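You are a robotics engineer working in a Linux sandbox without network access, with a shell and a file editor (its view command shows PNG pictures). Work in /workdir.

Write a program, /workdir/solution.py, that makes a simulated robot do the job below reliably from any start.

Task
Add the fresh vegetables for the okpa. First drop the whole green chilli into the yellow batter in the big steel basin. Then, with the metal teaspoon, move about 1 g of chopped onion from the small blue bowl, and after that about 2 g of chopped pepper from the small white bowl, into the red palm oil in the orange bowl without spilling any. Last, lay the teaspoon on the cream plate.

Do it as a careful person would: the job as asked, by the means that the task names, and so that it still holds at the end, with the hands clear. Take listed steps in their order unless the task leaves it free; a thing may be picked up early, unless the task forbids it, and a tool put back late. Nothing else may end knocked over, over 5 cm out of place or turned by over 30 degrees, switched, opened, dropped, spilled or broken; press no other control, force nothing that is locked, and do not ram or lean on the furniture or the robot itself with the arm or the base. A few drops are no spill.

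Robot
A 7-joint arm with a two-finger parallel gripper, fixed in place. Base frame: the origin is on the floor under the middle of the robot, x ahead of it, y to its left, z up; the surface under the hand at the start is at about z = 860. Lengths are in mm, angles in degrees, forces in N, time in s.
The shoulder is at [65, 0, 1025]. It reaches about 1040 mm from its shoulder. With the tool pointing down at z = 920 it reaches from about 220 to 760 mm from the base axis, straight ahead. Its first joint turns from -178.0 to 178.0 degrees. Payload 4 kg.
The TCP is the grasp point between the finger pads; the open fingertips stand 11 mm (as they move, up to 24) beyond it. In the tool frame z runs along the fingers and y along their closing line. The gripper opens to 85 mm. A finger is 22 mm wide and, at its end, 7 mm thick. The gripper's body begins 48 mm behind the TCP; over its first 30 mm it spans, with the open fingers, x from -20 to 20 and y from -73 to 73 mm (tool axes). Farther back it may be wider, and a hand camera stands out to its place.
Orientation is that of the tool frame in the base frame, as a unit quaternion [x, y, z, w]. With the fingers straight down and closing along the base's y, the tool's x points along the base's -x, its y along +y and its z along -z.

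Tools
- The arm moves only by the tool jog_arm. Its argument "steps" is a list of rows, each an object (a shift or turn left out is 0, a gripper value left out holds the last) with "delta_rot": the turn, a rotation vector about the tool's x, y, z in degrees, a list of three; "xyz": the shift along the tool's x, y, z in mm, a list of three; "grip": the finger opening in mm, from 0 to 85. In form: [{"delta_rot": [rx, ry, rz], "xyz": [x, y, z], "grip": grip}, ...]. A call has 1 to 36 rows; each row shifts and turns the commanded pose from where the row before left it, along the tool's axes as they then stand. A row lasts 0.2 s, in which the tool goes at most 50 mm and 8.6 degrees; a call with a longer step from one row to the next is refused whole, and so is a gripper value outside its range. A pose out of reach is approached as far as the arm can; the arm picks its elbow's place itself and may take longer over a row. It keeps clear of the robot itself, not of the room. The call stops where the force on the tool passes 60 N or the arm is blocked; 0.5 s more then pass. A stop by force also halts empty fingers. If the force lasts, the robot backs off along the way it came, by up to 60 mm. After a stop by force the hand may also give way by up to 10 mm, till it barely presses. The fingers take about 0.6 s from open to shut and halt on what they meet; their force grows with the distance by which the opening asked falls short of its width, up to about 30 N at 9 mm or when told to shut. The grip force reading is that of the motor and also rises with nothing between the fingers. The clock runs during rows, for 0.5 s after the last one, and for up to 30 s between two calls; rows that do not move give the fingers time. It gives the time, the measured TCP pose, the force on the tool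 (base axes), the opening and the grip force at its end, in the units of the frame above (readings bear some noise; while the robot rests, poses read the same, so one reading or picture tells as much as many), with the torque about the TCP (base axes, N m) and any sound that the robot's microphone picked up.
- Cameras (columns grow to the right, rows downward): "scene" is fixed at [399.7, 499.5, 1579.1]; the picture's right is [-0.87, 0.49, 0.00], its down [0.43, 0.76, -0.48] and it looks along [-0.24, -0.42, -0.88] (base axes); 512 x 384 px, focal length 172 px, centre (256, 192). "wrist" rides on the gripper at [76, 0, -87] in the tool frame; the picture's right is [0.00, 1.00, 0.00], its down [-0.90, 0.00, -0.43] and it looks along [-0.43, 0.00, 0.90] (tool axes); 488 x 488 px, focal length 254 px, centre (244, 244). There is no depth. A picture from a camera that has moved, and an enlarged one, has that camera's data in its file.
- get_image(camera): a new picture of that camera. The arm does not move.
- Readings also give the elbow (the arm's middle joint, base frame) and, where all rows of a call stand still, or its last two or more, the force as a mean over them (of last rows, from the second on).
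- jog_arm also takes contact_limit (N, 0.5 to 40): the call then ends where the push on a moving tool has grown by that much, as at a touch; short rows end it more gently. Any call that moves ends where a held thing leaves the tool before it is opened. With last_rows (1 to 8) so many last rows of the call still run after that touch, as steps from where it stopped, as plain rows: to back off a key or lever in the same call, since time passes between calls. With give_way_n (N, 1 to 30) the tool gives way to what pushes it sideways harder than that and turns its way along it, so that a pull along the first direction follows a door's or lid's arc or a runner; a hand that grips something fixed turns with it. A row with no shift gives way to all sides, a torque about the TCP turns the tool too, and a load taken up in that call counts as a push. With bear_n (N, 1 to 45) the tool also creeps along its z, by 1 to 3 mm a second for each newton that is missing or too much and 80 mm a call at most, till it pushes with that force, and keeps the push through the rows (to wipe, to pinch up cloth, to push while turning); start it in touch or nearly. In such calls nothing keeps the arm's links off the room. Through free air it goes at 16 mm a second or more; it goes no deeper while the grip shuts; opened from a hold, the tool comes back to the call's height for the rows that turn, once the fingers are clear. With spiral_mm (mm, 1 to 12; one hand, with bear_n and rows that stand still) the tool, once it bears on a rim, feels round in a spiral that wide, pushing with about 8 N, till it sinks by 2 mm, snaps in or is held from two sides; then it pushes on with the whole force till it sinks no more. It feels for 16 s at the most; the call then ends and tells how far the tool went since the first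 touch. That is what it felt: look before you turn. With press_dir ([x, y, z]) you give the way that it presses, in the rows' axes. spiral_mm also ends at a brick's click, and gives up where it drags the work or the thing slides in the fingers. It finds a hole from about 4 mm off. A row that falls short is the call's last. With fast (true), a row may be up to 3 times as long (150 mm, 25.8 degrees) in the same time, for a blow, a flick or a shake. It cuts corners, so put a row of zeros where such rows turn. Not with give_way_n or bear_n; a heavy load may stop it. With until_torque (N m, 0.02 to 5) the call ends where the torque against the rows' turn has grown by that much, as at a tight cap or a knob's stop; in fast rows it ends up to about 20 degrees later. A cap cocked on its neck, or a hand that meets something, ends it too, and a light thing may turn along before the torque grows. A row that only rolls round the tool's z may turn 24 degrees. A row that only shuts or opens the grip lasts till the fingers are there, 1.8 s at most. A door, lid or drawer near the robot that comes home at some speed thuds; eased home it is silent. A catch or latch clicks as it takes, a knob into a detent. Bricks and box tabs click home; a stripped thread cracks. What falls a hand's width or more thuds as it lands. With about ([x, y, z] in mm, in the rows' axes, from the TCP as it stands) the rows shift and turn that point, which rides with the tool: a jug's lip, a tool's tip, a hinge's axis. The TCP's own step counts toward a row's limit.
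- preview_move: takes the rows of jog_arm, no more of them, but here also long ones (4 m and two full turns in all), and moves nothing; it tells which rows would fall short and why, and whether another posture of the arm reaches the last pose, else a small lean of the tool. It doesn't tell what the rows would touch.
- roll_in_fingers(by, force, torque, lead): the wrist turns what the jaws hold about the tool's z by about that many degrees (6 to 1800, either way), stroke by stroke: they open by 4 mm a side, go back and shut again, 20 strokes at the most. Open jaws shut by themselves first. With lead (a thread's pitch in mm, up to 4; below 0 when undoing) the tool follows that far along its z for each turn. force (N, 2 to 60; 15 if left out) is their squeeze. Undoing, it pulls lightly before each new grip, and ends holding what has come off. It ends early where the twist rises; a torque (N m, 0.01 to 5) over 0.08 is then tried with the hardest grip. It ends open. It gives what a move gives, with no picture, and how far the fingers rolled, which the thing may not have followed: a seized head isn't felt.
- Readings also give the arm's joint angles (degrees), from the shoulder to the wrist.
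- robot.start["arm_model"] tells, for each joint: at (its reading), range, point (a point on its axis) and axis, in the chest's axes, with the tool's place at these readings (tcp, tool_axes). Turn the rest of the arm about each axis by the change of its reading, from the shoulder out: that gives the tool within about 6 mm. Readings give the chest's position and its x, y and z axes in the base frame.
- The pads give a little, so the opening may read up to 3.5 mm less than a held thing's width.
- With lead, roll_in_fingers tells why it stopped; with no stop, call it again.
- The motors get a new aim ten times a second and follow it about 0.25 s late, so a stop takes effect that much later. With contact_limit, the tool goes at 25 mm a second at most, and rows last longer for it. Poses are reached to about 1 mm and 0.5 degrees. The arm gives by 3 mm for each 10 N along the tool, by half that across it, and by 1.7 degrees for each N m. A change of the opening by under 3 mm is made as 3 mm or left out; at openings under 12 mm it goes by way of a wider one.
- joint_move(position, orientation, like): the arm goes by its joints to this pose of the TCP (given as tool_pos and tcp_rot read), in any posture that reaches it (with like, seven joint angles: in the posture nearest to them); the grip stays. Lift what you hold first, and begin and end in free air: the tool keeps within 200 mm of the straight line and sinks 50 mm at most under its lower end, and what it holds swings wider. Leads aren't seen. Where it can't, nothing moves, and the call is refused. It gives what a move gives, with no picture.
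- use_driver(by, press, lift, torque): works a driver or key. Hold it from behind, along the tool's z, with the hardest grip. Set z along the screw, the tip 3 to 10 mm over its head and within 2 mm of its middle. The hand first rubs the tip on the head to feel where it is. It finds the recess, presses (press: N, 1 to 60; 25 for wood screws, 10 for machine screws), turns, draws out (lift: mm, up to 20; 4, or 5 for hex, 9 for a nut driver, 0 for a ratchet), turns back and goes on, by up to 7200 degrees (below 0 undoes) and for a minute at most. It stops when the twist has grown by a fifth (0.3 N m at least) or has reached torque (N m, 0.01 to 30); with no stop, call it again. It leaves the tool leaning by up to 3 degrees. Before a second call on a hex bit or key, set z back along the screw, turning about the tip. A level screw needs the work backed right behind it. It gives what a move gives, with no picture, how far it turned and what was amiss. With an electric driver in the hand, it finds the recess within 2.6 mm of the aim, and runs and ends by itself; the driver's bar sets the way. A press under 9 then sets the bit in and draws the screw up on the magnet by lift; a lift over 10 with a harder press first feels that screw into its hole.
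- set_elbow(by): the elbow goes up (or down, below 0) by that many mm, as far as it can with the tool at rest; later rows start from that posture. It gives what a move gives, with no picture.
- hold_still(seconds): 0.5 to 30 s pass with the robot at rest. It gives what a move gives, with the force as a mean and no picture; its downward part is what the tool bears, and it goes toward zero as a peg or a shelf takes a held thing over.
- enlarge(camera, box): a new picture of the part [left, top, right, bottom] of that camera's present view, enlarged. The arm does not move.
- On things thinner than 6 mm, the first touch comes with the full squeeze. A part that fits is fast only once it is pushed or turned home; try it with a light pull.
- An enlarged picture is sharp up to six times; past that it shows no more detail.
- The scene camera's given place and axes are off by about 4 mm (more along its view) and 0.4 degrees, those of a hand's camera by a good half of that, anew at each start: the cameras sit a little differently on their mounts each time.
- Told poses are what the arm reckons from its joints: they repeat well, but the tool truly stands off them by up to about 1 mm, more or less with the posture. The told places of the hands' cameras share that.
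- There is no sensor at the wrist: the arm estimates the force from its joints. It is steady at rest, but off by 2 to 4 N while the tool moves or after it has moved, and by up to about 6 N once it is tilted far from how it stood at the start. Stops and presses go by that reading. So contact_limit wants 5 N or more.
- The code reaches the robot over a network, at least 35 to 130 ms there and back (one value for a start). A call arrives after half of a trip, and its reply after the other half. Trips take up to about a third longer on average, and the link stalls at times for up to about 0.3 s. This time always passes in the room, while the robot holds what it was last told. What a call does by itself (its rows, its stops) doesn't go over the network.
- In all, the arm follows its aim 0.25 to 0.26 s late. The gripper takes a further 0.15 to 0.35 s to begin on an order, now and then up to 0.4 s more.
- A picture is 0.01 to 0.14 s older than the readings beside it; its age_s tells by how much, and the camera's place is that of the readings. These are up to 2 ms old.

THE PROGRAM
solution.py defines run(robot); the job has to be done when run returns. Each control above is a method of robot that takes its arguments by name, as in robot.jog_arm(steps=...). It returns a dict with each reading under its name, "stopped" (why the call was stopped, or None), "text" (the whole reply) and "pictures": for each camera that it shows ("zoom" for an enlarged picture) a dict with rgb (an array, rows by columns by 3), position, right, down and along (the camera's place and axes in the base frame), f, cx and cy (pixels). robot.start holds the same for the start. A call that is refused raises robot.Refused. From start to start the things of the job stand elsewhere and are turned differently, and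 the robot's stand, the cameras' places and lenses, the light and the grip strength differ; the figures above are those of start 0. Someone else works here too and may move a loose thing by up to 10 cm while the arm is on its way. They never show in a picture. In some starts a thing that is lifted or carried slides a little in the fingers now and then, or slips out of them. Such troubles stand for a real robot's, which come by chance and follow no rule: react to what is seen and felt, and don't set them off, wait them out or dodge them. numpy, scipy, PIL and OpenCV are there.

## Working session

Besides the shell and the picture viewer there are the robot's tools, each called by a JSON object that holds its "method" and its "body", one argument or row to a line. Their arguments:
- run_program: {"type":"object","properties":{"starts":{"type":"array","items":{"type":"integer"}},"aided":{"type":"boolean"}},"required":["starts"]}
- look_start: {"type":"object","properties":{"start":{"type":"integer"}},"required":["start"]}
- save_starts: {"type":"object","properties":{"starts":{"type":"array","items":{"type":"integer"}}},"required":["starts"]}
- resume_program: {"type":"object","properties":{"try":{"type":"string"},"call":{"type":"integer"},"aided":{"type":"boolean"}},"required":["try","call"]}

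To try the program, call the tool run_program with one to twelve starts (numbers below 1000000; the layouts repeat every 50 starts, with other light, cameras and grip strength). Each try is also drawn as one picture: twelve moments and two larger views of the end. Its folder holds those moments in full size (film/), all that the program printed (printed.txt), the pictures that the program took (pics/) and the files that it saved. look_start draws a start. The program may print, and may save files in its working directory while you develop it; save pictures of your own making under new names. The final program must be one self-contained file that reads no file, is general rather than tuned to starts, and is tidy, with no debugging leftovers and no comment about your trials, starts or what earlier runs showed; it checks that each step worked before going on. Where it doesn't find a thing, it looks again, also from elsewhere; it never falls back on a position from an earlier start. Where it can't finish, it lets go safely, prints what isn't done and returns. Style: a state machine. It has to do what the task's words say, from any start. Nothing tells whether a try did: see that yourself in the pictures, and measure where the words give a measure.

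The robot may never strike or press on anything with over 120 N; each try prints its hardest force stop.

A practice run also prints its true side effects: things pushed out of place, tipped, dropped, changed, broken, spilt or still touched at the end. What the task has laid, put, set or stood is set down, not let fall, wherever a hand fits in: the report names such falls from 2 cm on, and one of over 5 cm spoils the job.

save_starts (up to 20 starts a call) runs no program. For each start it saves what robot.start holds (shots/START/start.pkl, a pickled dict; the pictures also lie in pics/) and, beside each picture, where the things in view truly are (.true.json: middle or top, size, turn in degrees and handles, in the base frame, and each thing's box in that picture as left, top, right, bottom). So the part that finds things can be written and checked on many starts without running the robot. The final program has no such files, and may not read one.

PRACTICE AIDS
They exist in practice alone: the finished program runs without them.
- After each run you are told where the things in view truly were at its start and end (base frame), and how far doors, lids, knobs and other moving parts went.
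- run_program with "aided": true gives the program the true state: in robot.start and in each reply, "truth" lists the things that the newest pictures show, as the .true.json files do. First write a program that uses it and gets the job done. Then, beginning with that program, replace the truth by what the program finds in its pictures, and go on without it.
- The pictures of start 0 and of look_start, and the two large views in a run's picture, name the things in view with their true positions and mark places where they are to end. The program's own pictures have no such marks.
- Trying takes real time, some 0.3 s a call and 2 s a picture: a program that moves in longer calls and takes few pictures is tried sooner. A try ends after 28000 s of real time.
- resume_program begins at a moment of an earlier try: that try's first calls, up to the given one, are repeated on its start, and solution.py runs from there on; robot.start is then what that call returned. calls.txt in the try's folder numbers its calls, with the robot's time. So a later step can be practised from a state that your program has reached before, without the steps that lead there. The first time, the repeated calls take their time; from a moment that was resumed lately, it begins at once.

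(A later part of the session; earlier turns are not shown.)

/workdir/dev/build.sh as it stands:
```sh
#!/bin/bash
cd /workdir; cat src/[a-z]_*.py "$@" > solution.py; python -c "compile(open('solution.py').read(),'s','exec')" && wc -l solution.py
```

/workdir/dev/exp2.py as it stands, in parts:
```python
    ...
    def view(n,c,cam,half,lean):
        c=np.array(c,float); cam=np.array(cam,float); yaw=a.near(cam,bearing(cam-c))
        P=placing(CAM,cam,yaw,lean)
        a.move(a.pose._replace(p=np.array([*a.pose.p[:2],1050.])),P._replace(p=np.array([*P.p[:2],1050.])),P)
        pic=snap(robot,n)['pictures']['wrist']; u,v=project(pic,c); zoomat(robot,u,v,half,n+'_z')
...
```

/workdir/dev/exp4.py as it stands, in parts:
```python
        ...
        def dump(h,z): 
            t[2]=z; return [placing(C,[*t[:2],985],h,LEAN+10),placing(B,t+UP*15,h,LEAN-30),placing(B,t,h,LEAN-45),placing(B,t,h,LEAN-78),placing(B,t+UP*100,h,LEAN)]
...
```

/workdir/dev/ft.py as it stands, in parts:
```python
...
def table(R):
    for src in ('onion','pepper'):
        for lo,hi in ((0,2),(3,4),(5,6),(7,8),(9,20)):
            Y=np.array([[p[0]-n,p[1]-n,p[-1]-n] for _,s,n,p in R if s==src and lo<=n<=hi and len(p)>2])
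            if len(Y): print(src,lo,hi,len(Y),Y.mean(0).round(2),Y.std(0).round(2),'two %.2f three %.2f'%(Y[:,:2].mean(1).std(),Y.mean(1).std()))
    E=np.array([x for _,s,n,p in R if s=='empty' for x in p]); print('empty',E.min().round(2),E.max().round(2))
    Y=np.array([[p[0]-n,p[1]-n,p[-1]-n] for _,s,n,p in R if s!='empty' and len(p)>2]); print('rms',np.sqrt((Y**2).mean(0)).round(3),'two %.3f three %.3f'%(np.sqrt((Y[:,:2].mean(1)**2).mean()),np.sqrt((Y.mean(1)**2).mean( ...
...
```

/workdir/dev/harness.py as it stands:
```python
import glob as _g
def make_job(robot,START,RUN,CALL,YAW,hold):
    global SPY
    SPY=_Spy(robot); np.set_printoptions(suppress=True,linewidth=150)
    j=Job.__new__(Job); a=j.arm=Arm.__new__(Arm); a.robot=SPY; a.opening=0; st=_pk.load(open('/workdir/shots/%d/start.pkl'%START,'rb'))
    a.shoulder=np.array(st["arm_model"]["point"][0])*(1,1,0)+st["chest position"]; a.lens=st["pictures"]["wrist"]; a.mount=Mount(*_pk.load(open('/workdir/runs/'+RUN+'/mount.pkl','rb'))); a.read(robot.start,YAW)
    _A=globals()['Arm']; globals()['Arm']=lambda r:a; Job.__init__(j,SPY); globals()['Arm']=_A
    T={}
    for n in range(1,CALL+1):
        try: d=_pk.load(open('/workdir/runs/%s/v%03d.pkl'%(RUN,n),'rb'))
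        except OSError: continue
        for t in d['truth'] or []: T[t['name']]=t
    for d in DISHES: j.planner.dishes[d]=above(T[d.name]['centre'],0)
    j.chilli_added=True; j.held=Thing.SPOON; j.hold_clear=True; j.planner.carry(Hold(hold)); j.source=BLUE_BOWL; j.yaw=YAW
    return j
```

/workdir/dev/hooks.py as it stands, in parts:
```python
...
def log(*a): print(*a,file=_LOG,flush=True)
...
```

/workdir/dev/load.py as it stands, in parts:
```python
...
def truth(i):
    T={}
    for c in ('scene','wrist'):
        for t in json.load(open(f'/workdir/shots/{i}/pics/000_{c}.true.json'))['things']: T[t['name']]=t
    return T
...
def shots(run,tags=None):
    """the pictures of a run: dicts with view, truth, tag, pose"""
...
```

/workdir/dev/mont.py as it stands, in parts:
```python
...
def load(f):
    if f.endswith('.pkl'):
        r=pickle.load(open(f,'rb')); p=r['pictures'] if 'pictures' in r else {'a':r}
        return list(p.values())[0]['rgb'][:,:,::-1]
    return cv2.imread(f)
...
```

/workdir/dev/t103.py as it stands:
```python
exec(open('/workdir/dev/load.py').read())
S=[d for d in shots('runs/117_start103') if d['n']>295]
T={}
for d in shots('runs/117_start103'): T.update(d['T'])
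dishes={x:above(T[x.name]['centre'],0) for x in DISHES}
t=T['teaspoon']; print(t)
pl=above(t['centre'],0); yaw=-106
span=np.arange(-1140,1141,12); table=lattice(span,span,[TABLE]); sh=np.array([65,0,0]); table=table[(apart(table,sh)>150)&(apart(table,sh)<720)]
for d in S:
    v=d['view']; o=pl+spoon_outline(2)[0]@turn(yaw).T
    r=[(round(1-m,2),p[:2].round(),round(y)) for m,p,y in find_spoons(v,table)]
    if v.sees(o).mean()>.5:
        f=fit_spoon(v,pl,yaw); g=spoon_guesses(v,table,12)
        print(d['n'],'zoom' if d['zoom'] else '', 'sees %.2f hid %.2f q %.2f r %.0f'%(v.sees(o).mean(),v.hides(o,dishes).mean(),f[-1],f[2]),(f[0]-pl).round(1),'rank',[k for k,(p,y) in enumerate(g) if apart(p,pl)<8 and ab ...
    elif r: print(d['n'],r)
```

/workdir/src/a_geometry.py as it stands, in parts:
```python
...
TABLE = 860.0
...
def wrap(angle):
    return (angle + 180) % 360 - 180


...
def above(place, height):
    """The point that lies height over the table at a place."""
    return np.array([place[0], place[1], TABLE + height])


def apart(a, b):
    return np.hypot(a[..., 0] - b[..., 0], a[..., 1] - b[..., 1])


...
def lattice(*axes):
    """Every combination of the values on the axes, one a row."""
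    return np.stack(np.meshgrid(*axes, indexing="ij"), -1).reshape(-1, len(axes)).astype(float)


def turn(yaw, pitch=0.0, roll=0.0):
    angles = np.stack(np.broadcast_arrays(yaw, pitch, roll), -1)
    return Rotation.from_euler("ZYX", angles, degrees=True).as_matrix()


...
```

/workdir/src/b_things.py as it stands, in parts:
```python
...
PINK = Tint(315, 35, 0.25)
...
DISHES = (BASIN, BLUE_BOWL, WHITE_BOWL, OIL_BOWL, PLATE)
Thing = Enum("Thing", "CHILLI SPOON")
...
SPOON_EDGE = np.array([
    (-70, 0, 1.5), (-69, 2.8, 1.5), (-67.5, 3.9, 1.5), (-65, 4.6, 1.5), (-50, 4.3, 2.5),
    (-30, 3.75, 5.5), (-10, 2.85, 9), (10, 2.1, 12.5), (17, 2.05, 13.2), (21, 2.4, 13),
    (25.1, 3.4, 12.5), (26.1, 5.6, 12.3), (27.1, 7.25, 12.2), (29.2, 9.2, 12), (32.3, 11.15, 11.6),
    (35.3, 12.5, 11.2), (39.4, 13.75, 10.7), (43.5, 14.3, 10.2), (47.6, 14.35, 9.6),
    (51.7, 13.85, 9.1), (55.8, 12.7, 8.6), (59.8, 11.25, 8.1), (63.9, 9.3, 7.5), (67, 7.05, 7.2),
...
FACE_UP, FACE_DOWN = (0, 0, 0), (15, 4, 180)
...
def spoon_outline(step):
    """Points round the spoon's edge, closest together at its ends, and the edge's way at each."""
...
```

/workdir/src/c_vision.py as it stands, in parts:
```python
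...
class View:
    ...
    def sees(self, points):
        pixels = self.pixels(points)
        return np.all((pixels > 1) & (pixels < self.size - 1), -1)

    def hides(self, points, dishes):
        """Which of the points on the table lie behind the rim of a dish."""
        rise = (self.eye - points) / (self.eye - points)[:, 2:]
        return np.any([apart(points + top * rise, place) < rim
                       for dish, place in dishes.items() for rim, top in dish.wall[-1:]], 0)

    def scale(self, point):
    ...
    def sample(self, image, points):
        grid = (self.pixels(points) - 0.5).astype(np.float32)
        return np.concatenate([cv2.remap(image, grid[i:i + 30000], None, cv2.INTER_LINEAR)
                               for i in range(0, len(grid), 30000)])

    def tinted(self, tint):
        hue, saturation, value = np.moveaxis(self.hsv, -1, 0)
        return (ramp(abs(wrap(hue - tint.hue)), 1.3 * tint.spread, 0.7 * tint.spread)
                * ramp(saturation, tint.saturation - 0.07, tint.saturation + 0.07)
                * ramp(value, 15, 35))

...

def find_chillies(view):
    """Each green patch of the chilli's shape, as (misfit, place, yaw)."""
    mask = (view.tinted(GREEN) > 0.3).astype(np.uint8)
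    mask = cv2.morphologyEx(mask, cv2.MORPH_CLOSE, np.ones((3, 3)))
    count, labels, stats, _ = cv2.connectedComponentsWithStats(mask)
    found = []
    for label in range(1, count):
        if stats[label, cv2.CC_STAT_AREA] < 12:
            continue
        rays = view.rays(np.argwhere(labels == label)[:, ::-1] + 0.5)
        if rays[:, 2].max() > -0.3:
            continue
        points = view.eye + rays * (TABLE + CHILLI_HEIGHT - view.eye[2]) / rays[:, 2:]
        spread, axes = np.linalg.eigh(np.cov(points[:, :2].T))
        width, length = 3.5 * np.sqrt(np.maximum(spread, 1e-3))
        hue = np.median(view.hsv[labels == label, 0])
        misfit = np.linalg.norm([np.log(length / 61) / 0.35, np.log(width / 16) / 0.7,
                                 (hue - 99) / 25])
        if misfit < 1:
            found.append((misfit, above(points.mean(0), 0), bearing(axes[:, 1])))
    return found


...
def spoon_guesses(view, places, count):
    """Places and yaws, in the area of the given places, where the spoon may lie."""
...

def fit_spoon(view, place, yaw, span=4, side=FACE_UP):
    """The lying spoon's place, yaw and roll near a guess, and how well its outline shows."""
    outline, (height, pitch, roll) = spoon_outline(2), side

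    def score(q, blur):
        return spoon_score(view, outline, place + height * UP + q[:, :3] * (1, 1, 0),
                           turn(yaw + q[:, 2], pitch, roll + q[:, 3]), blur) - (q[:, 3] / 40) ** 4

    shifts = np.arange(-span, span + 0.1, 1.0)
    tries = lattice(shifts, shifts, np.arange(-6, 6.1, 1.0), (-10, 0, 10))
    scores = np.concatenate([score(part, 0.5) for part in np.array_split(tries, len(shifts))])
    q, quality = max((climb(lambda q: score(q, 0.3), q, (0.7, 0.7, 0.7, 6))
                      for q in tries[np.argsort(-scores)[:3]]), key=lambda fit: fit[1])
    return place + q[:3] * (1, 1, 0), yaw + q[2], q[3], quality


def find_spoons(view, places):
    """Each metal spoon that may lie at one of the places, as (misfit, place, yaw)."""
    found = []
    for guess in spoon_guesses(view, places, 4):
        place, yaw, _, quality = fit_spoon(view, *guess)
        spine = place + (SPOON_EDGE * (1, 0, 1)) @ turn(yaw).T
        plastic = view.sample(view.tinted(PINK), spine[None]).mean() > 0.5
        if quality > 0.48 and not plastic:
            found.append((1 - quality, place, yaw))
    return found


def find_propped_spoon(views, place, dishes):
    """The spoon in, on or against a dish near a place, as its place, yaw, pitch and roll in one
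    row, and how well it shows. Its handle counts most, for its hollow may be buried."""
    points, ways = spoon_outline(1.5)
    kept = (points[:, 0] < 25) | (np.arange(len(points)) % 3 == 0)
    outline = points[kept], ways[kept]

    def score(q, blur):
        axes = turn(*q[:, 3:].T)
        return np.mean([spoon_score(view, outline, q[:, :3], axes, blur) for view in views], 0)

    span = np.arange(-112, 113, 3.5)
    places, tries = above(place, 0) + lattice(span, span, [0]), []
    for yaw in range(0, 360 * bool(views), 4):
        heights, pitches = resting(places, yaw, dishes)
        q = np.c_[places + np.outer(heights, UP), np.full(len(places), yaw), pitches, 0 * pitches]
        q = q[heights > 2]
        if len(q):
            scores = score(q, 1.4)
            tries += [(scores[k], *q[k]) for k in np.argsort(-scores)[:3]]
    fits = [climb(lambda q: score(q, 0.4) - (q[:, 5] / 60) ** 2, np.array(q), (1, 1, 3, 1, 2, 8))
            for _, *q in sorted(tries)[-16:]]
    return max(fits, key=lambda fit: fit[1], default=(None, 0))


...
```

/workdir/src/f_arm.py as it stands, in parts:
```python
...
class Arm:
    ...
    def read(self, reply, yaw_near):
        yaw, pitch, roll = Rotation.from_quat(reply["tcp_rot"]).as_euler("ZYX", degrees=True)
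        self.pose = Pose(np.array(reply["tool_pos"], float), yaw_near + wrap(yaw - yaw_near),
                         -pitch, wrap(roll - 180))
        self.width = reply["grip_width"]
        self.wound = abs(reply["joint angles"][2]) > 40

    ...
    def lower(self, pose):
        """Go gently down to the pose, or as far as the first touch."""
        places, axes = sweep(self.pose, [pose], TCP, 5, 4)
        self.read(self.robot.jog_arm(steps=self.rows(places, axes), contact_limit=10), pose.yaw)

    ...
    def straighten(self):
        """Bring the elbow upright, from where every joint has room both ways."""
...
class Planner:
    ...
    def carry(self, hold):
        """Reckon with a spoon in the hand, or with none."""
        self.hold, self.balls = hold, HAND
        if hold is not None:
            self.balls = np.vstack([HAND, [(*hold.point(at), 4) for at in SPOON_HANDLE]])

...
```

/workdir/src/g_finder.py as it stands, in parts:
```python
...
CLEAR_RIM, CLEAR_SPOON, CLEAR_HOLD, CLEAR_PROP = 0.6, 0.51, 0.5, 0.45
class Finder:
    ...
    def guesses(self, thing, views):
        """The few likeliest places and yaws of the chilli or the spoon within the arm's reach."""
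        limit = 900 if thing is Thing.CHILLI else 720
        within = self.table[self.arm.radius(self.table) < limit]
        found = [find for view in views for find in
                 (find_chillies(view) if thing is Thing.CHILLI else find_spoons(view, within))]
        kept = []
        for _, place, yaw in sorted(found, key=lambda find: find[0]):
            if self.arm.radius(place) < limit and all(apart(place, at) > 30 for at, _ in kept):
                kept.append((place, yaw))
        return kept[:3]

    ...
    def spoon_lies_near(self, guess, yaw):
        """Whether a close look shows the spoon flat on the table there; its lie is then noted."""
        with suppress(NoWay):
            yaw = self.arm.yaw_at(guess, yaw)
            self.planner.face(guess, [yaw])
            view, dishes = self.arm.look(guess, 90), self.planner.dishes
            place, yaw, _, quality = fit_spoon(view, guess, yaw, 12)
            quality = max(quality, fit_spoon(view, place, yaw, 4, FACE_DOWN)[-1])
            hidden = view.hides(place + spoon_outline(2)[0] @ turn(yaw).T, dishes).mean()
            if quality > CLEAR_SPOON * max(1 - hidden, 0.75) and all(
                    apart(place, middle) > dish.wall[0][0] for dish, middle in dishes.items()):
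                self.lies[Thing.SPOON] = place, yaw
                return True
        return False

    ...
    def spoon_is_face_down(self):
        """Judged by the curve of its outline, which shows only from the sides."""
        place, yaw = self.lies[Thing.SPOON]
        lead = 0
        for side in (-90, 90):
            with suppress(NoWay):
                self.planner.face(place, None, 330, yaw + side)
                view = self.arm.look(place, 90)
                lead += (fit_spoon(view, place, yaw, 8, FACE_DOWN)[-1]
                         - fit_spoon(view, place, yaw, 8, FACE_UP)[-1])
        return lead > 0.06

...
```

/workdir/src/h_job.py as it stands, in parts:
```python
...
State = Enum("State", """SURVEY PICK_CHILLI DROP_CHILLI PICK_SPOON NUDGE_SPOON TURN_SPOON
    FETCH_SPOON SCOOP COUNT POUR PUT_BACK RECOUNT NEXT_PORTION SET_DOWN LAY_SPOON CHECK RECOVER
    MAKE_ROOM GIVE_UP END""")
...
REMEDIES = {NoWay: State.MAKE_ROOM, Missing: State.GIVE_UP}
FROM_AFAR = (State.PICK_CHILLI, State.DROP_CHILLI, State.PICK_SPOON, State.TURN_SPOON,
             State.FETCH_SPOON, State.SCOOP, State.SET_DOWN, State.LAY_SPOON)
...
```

```bash
cd /workdir; python - <<'E'
s=open('src/c_vision.py').read()
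s=s.replace('''        return np.any([apart(points + top * rise, place) < rim
                       for dish, place in dishes.items() for rim, top in dish.wall[-1:]], 0)
''','''        return np.any([apart(points + top * rise, place) < rim
                       for dish, place in dishes.items() for rim, top in dish.wall[-1:]], 0)
''')
s=s.replace('''def fit_spoon(view, place, yaw, span=4, side=FACE_UP):
    """The lying spoon's place, yaw and roll near a guess, and how well its outline shows."""
    outline, (height, pitch, roll) = spoon_outline(2), side
''','''def fit_spoon(view, place, yaw, span=4, dishes=None, side=FACE_UP):
    """The lying spoon's place, yaw and roll near a guess, and how well its outline shows where
    no dish hides it."""
    (points, ways), (height, pitch, roll) = spoon_outline(2), side
    hidden = np.zeros(len(points), bool)
    if dishes:
        hidden = view.hides(place + points @ turn(yaw).T, dishes)
    if hidden.mean() > 0.7:
        return place, yaw, 0.0, 0.0
    outline = points[~hidden], ways[~hidden]
''')
s=s.replace('''    return place + q[:3] * (1, 1, 0), yaw + q[2], q[3], quality
''','''    return place + q[:3] * (1, 1, 0), yaw + q[2], q[3], quality * min(1.3 - hidden.mean(), 1)
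''')
s=s.replace('''def find_spoons(view, places):''','''def find_spoons(view, places, dishes):''')
s=s.replace('''fit_spoon(view, *guess)''','''fit_spoon(view, *guess, 4, dishes)''')
s=s.replace('if quality > 0.48 and not plastic','if quality > 0.4 and not plastic')
open('src/c_vision.py','w').write(s)
s=open('src/g_finder.py').read()
s=s.replace('''        found = [find for view in views for find in
                 (find_chillies(view) if thing is Thing.CHILLI else find_spoons(view, within))]
''','''        found = [find for view in views for find in
                 (find_chillies(view) if thing is Thing.CHILLI
                  else find_spoons(view, within, self.planner.dishes))]
''')
s=s.replace('''            place, yaw, _, quality = fit_spoon(view, guess, yaw, 12)
            quality = max(quality, fit_spoon(view, place, yaw, 4, FACE_DOWN)[-1])
            hidden = view.hides(place + spoon_outline(2)[0] @ turn(yaw).T, dishes).mean()
            if quality > CLEAR_SPOON * max(1 - hidden, 0.75) and all(
                    apart(place, middle) > dish.wall[0][0] for dish, middle in dishes.items()):
''','''            place, yaw, _, quality = fit_spoon(view, guess, yaw, 12, dishes)
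            if max(quality, fit_spoon(view, place, yaw, 4, dishes, FACE_DOWN)[-1]) > CLEAR_SPOON:
''')
s=s.replace('''                lead += (fit_spoon(view, place, yaw, 8, FACE_DOWN)[-1]
                         - fit_spoon(view, place, yaw, 8, FACE_UP)[-1])
''','''                down, up = (fit_spoon(view, place, yaw, 8, self.planner.dishes, lie)[-1]
                            for lie in (FACE_DOWN, FACE_UP))
                lead += down - up
''')
open('src/g_finder.py','w').write(s)
s=open('dev/t103.py').read()
s=s.replace('find_spoons(v,table)','find_spoons(v,table,dishes)').replace('fit_spoon(v,pl,yaw)','fit_spoon(v,pl,yaw,4,dishes)').replace('round(1-m,2)','float(round(1-m,2))').replace('p[:2].round()','p[:2].round().tolist()')
open('dev/t103.py','w').write(s)
E
python dev/t103.py
```

```text
{'name': 'teaspoon', 'centre': [600.0, -22.0, 867.0], 'size': [140.0, 29.0, 14.0], 'yaw': -106.0, 'tilt': 18, 'foot_top_z': [856.0, 879.0], 'handles': [[605.0, -3.0, 867.0]]}
298  sees 0.85 hid 0.22 q 0.45 r 1 [0.1 0.4 0. ] rank [] [(0.44, [600.0, -45.0], 266), (0.49, [602.0, -55.0], 262)]
299 zoom sees 0.86 hid 0.22 q 0.58 r -2 [0.3 0.3 0. ] rank [] [(0.4, [603.0, -41.0], 260)]
302  sees 1.00 hid 0.06 q 0.49 r 4 [-0.7 -0.6  0. ] rank [] []
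303 zoom sees 0.65 hid 0.06 q 0.43 r 10 [ 1.1 -2.1  0. ] rank [2] [(0.47, [601.0, -24.0], 253)]
309  sees 1.00 hid 0.20 q 0.46 r -8 [-1.4  0.7  0. ] rank [] [(0.53, [600.0, -23.0], 252)]
310 zoom sees 1.00 hid 0.20 q 0.57 r 9 [ 1.8 -0.7  0. ] rank [1] [(0.51, [602.0, -23.0], 253), (0.42, [597.0, -53.0], 268)]
313  sees 0.54 hid 0.00 q 0.39 r 7 [ 0.3 -1.9  0. ] rank [] [(0.42, [651.0, 317.0], 314), (0.41, [496.0, 166.0], 124)]
314 [(0.41, [515.0, 156.0], 120)]
317 [(0.45, [572.0, 563.0], 229), (0.48, [368.0, 581.0], 60)]
318 [(0.43, [265.0, 484.0], 345)]
321 [(0.45, [49.0, 547.0], 325)]
323  sees 1.00 hid 0.00 q 0.15 r -12 [0.4 3.3 0. ] rank [] [(0.75, [594.0, 626.0], 353)]
334 [(0.5, [120.0, 486.0], 133), (0.47, [120.0, 494.0], 135), (0.44, [183.0, 470.0], 316)]
335 [(0.44, [123.0, 487.0], 130)]
338 [(0.49, [609.0, 381.0], 305)]
342  sees 1.00 hid 0.21 q 0.48 r -0 [-4.1  1.8  0. ] rank [8] [(0.42, [531.0, 114.0], 314), (0.44, [597.0, -45.0], 264), (0.4, [583.0, -103.0], 286)]
343 zoom sees 1.00 hid 0.21 q 0.57 r 10 [0.8 0.3 0. ] rank [0] [(0.48, [601.0, -22.0], 253), (0.41, [533.0, 116.0], 313)]
344  sees 1.00 hid 0.00 q 0.23 r -12 [0.7 2.9 0. ] rank [] [(0.72, [634.0, 636.0], 354)]
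```

```bash
cd /workdir; cat > dev/t104.py <<'E'
exec(open('/workdir/dev/load.py').read())
span=np.arange(-1140,1141,12); table=lattice(span,span,[TABLE]); sh=np.array([65,0,0]); table=table[(apart(table,sh)>150)&(apart(table,sh)<720)]
def shine(v,p,y):
    x=np.arange(-64,-5,3.); z=np.interp(x,SPOON_EDGE[:,0],SPOON_EDGE[:,2])
    L=np.log(v.rgb.min(-1).astype(np.float32)+20)
    a=[v.sample(L,(p+np.c_[x,0*x+o,z]@turn(y).T)[None])[0] for o in (-2,0,2,-9,9)]
    return float(np.median(np.mean(a[:3],0)-np.mean(a[3:],0)))
out=[]
for run in sys.argv[1:]:
    A=shots(run,('','survey','pick_spoon','fetch_spoon')); T={}
    for d in A[:12]: T.update(d['T'])
    try: dishes={x:above(T[x.name]['centre'],0) for x in DISHES}
    except KeyError: continue
    S=[d for d in A if not d['scene'] and (d['tag']=='survey' or ('103' in run and d['n']>295))]
    for d in S:
        v=d['view']; t=d['T'].get('teaspoon') or T.get('teaspoon')
        for m,p,y in find_spoons(v,table,dishes):
            ok=apart(p,np.array(t['centre']))<8 and abs(wrap(y-t['yaw']))<12
            out.append((run,d['n'],ok,1-m,shine(v,p,y),apart(p,np.array(t['centre'])),d['zoom']))
pickle.dump(out,open('dev/t104_%d.pkl'%len(sys.argv[1]),'wb'))
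E
(timeout 560 python dev/t104.py runs/117_start10[0-5] & timeout 560 python dev/t104.py runs/117_start106/ runs/117_start10[7-9] runs/117_start11*; wait); python - <<'E'
import pickle,glob,numpy as np
o=sum((pickle.load(open(f,'rb')) for f in glob.glob('/workdir/dev/t104_*.pkl')),[])
for lab,sel in (('true',lambda r:r[2]),('near',lambda r:not r[2] and r[5]<70),('far',lambda r:r[5]>=70)):
    a=np.array([r[3:5] for r in o if sel(r)]); print(lab,len(a)); print(np.percentile(a,[0,5,25,50,75,95,100],axis=0).T.round(2))
print([(r[0][-3:],r[1],round(r[3],2),round(r[4],2)) for r in o if r[5]>=70 and r[4]>.15])
print([(r[0][-3:],r[1],round(r[3],2),round(r[4],2)) for r in o if r[2] and r[4]<.2])
E
```

```text
true 41
[[0.47 0.48 0.6  0.66 0.72 0.78 0.83]
 [0.12 0.22 0.54 0.64 0.79 1.35 1.37]]
near 6
[[ 0.4   0.41  0.42  0.44  0.45  0.48  0.49]
 [-0.12 -0.06  0.18  0.28  0.39  0.75  0.86]]
far 108
[[ 0.4   0.4   0.42  0.44  0.47  0.54  0.58]
 [-0.77 -0.31 -0.    0.19  0.39  0.74  0.97]]
[('06/', 6, np.float64(0.49), 0.5), ('06/', 14, np.float64(0.56), 0.97), ('06/', 14, np.float64(0.41), 0.79), ('06/', 19, np.float64(0.4), 0.31), ('107', 14, np.float64(0.42), 0.19), ('108', 6, np.float64(0.47), 0.31), ('108', 11, np.float64(0.42), 0.57), ('109', 14, np.float64(0.45), 0.36), ('109', 14, np.float64(0.51), 0.82), ('109', 18, np.float64(0.45), 0.33), ('110', 6, np.float64(0.4), 0.36), ('110', 10, np.float64(0.48), 0.49), ('110', 10, np.float64(0.52), 0.22), ('110', 14, np.float64(0.55), 0.41), ('110', 15, np.float64(0.46), 0.21), ('110', 18, np.float64(0.5), 0.31), ('110', 18, np.float64(0.4), 0.51), ('111', 18, np.float64(0.41), 0.22), ('100', 6, np.float64(0.45), 0.18), ('100', 6, np.float64(0.42), 0.33), ('100', 6, np.float64(0.4), 0.49), ('100', 6, np.float64(0.42), 0.49), ('100',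 7, np.float64(0.41), 0.2), ('100', 10, np.float64(0.58), 0.75), ('100', 10, np.float64(0.42), 0.36), ('101', 6, np.float64(0.5), 0.29), ('101', 6, np.float64(0.57), 0.18), ('101', 6, np.float64(0.45), 0.59), ('101', 10, np.float64(0.44), 0.46), ('101', 10, np.float64(0.47), 0.25), ('101', 10, np.float64(0.51), 0.21), ('101', 14, np.float64(0.46), 0.21), ('101', 18, np.float64(0.47), 0.42), ('101', 18, np.float64(0.42), 0.17), ('102', 6, np.float64(0.42), 0.46), ('102', 10, np.float64(0.47), 0.33), ('102', 10, np.float64(0.51), 0.75), ('103', 10, np.float64(0.45), 0.26), ('103', 14, np.float64(0.57), 0.28), ('103', 14, np.float64(0.47), 0.55), ('103', 15, np.float64(0.42), 0.18), ('103', 18, np.float64(0.45), 0.33), ('103', 313, np.float64(0.41), 0.49), ('103', 317, np.float64(0.45), 0.63), ('103', 318, np.float64(0.43), 0.18), ('103', 334, np.float64(0.5), 0.5), ('103', 335, np.float64(0.44), 0.56), ('103', 338, np.float64(0.49), 0.92), ('103', 342, np.float64(0.42), 0.29), ('103', 343, np.float64(0.41), 0.32), ('104', 11, np.float64(0.42), 0.18), ('104', 14, np.float64(0.55), 0.73), ('104', 14, np.float64(0.47), 0.37), ('104', 18, np.float64(0.45), 0.17), ('104', 18, np.float64(0.4), 0.57), ('104', 18, np.float64(0.43), 0.47), ('105', 10, np.float64(0.41), 0.51), ('105', 14, np.float64(0.43), 0.38), ('105', 15, np.float64(0.46), 0.46), ('105', 18, np.float64(0.47), 0.28), ('105', 18, np.float64(0.47), 0.29)]
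[('101', 15, np.float64(0.62), 0.19), ('103', 7, np.float64(0.56), 0.12)]
```

```bash
cd /workdir; cat > dev/t105.py <<'E'
exec(open('/workdir/dev/load.py').read())
span=np.arange(-1140,1141,12); table=lattice(span,span,[TABLE]); sh=np.array([65,0,0]); table=table[(apart(table,sh)>150)&(apart(table,sh)<720)]
for run in sys.argv[1:]:
    A=shots(run,('','survey','pick_spoon','fetch_spoon')); T={}
    for d in A[:12]: T.update(d['T'])
    try: dishes={x:above(T[x.name]['centre'],0) for x in DISHES}
    except KeyError: continue
    G=[[d for d in A if not d['scene'] and d['tag']=='survey']]
    if '103' in run: G+=[[d for d in A if a<=d['n']<=b] for a,b in ((298,303),(309,322),(330,343))]
    for S in G:
        t=[d['T']['teaspoon'] for d in S if 'teaspoon' in d['T']][0]; V=[d['view'] for d in S]; R=[]; t0=time.time()
        F=[f for v in V for f in find_spoons(v,table,dishes)]; t1=time.time()
        for m,p,y in F:
            ok=apart(p,np.array(t['centre']))<8 and abs(wrap(y-t['yaw']))<12
            o=p+spoon_outline(2)[0]@turn(y).T
            qs=[fit_spoon(v,p,y,2,dishes)[-1] for v in V if (v.sees(o)&~v.hides(o,dishes)).mean()>.7]
            R.append((ok,(np.sum(qs)+.3)/(len(qs)+1),1-m,len(qs)))
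        R.sort(key=lambda r:-r[1])
        print(run[-3:],'%.0f+%.0fs'%(t1-t0,time.time()-t1),' '.join('%s%.2f/%.2f/%d'%('*'*int(r[0]),*r[1:]) for r in R[:7]),flush=True)
E
(timeout 560 python dev/t105.py runs/117_start10[0-4] & timeout 560 python dev/t105.py runs/117_start10[5-9] runs/117_start11*; wait)
```

```text
100 15+2s *0.67/0.70/4 *0.67/0.83/4 *0.67/0.78/4 *0.67/0.77/4 0.44/0.58/1 0.38/0.42/2 0.37/0.42/2
105 16+2s *0.59/0.77/3 *0.59/0.60/3 *0.59/0.70/3 0.38/0.47/1 0.38/0.47/2 0.38/0.47/2 0.35/0.41/2
106 14+1s *0.54/0.59/5 0.43/0.56/1 0.40/0.49/1 0.39/0.40/2 0.38/0.41/2 0.37/0.44/1 0.37/0.40/2
101 15+1s *0.53/0.56/3 *0.53/0.66/3 *0.53/0.54/3 *0.53/0.62/3 0.44/0.57/1 0.41/0.53/1 0.40/0.51/1
107 16+1s *0.59/0.71/3 *0.59/0.69/3 *0.59/0.65/3 0.38/0.41/1 0.37/0.43/1 0.36/0.44/2 0.33/0.40/1
102 17+2s *0.55/0.61/4 *0.55/0.62/4 *0.55/0.48/4 *0.55/0.72/4 0.41/0.51/1 0.39/0.47/1 0.37/0.42/2
108 17+2s *0.57/0.62/3 *0.57/0.64/3 *0.57/0.72/3 0.40/0.41/4 0.39/0.45/1 0.38/0.42/2 0.37/0.47/2
103 17+1s *0.43/0.56/2 0.43/0.57/1 0.40/0.47/1 0.39/0.44/3 0.39/0.42/2 0.37/0.44/1 0.36/0.43/1
103 6+0s *0.39/0.47/1 0.30/0.44/0 0.30/0.49/0 0.30/0.40/0
109 17+2s *0.59/0.64/4 *0.59/0.71/4 *0.59/0.72/4 *0.59/0.58/4 0.41/0.51/1 0.37/0.45/1 0.27/0.45/3
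103 17+1s *0.45/0.51/2 *0.44/0.53/2 0.40/0.43/3 0.39/0.48/1 0.37/0.45/1 0.36/0.42/1 0.35/0.45/2
110 18+2s *0.62/0.68/4 *0.62/0.70/4 *0.62/0.68/4 *0.62/0.74/4 0.42/0.55/1 0.40/0.40/2 0.40/0.50/1
103 14+1s *0.44/0.48/2 0.41/0.49/1 0.38/0.44/3 0.38/0.50/3 0.38/0.42/2 0.36/0.47/3 0.35/0.44/2
111 17+2s *0.58/0.73/3 *0.58/0.64/3 *0.58/0.64/3 0.42/0.46/3 0.39/0.41/2 0.39/0.44/2 0.36/0.41/1
104 16+2s *0.63/0.78/3 *0.62/0.74/3 *0.62/0.69/3 0.42/0.55/1 0.38/0.42/2 0.37/0.43/2 0.37/0.42/3
```

```bash
cd /workdir; python - <<'E'
s=open('src/c_vision.py').read()
a=s.index('def find_spoons('); b=s.index('def find_propped_spoon')
s=s[:a]+'''def find_spoons(views, places, dishes):
    """Each metal spoon that may lie at one of the places, as (misfit, place, yaw). The misfit is
    taken over all the views that show it."""
    found = []
    for view in views:
        for guess in spoon_guesses(view, places, 4):
            place, yaw, _, quality = fit_spoon(view, *guess, 4, dishes)
            edge = place + spoon_outline(2)[0] @ turn(yaw).T
            spine = place + (SPOON_EDGE * (1, 0, 1)) @ turn(yaw).T
            if quality > 0.4 and view.sample(view.tinted(PINK), spine[None]).mean() < 0.5:
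                qualities = [fit_spoon(other, place, yaw, 2, dishes)[-1] for other in views
                             if (other.sees(edge) & ~other.hides(edge, dishes)).mean() > 0.7]
                found.append((1 - np.mean([0.3, *qualities]), place, yaw))
    return found


'''+s[b:]
s=s.replace('''def find_chillies(view):
    """Each green''','''def find_chillies(view):
    """Each green''')
open('src/c_vision.py','w').write(s)
s=open('src/g_finder.py').read()
s=s.replace('''        found = [find for view in views for find in
                 (find_chillies(view) if thing is Thing.CHILLI
                  else find_spoons(view, within, self.planner.dishes))]
''','''        if thing is Thing.CHILLI:
            found = [find for view in views for find in find_chillies(view)]
        else:
            found = find_spoons([view for view in views if view.pose], within, self.planner.dishes)
''')
s=s.replace('return kept[:3]','return kept[:4]')
open('src/g_finder.py','w').write(s)
E
awk 'length>100' src/*.py; grep -n "^SET_DOWN" -B3 -A1 runs/117_start103/log.txt | tail -6
cat > dev/res16.py <<'E'
_fs=fit_spoon
def fit_spoon(*a):
    r=_fs(*a)
    if len(a)>3 and a[3]==12 or len(a)==3: print('q%.2f'%r[-1],end=' ')
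    return r
def run(robot):
    j=make_job(robot,3,'117_start103',291,-124,[54,0,30,12,0,0]); j.homes[Thing.SPOON]=np.array([515,8,860.]),-125
    j.held=None; j.planner.carry(None); j.finder.lies[Thing.SPOON]=j.homes[Thing.SPOON]
    a=j.arm; st=State.PICK_SPOON
    while st is not State.SCOOP and st is not State.GIVE_UP:
        j.visits[st]+=1
        if a.wound and st in FROM_AFAR: a.straighten()
        try: st=getattr(j,st.name.lower())()
        except Trouble as t: print(t); st=REMEDIES.get(type(t),State.RECOVER)
        print('\n',st.name,j.finder.lies[Thing.SPOON][0].round(),SPY.truth['teaspoon']['tilt'] if 'teaspoon' in SPY.truth else '',end='; ')
        if sum(j.visits.values())>9: break
E
dev/build.sh dev/hooks.py dev/harness.py dev/res16.py
```

```text
437-    fit_hold #270 [42  0 34 21  0  1] q0.73 depth 17 | err [ 2  0 -1] pitch 1/3
438-  #271 picture
439-    pieces #271 [-0. -0.] [42.14, -0.18, 33.82, 20.91, 0.15, 0.58]
440:SET_DOWN load 0 [7, 9]
441-  #273 t386.6 rows 9 [516  12 997] -125 20 0 F [ 2 -2  0] w 6.4 j [  14   33    6 -136]  
1807 solution.py
```

{"method": "resume_program", "body": {
  "try": "117_start103",
  "call": 291,
  "aided": true
}}

```text
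start 103: the program ran to its end; ended at 486 s after 72 calls; force stops 0; side effects: teaspoon is still touched; picture: runs/118_start103/film.png
truly, at the start (base frame, mm): chilli pepper middle [305.0, 367.0, 866.0], turned -62.0 degrees; steel basin middle [672.0, 491.0, 910.0], turned -45.0 degrees; teaspoon middle [515.0, 8.0, 867.0], turned -125.0 degrees; blue bowl middle [261.0, 533.0, 884.0], turned 135.0 degrees; orange bowl middle [594.0, 184.0, 893.0], turned -45.0 degrees; white bowl middle [421.0, 289.0, 884.0], turned 43.0 degrees; cream plate middle [677.0, -109.0, 879.0], turned 150.0 degrees
truly, at the end (base frame, mm): steel basin middle [672.0, 491.0, 910.0], turned -45.0 degrees; teaspoon middle [589.0, -2.0, 988.0], turned -105.0 degrees; blue bowl middle [261.0, 533.0, 884.0], turned 135.0 degrees; orange bowl middle [594.0, 184.0, 893.0], turned -45.0 degrees; white bowl middle [421.0, 288.0, 884.0], turned 43.0 degrees; cream plate middle [677.0, -109.0, 879.0], turned 150.0 degrees; kettle lid middle [889.0, 167.0, 1004.0], turned 116.0 degrees; aluminium kettle middle [871.0, 204.0, 986.0], turned 116.0 degrees; pink spoon middle [859.0, -265.0, 867.0], turned -45.0 degrees
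truly, parts that move: top counter drawer slides from 0 (shut) to 475 (open) mm: 0 at the start, 0 to 0 on the way, 0 at the end; second counter drawer slides from 0 (shut) to 475 (open) mm: 0 at the start, 0 to 0 on the way, 0 at the end; left counter cupboard door turns from 0 (shut) to 108 (open) degrees: 0 at the start, 0 to 0 on the way, 0 at the end
q0.12 q0.69 
 NUDGE_SPOON [601. -23. 860.] 18; 
 PICK_SPOON [585.  -7. 860.] 18; q0.81 q0.72 stopped in row 4: the held thing left the tool; the commanded pose is now the measured one

 RECOVER [586.  -8. 860.] 5; 
 FETCH_SPOON [589.  -0. 860.] 5; q0.76 
 PICK_SPOON [588.  -4. 860.] 18; q0.76 q0.68 
 NUDGE_SPOON [588.  -3. 860.] 18; 
 PICK_SPOON [588.  -3. 860.] 18; q0.80 q0.69 
 SCOOP [589.  -3. 860.] 0;
```

```bash
cd /workdir; cp -r src dev/src_bak2; dev/build.sh dev/hooks.py dev/trace.py
```

```text
1815 solution.py
```

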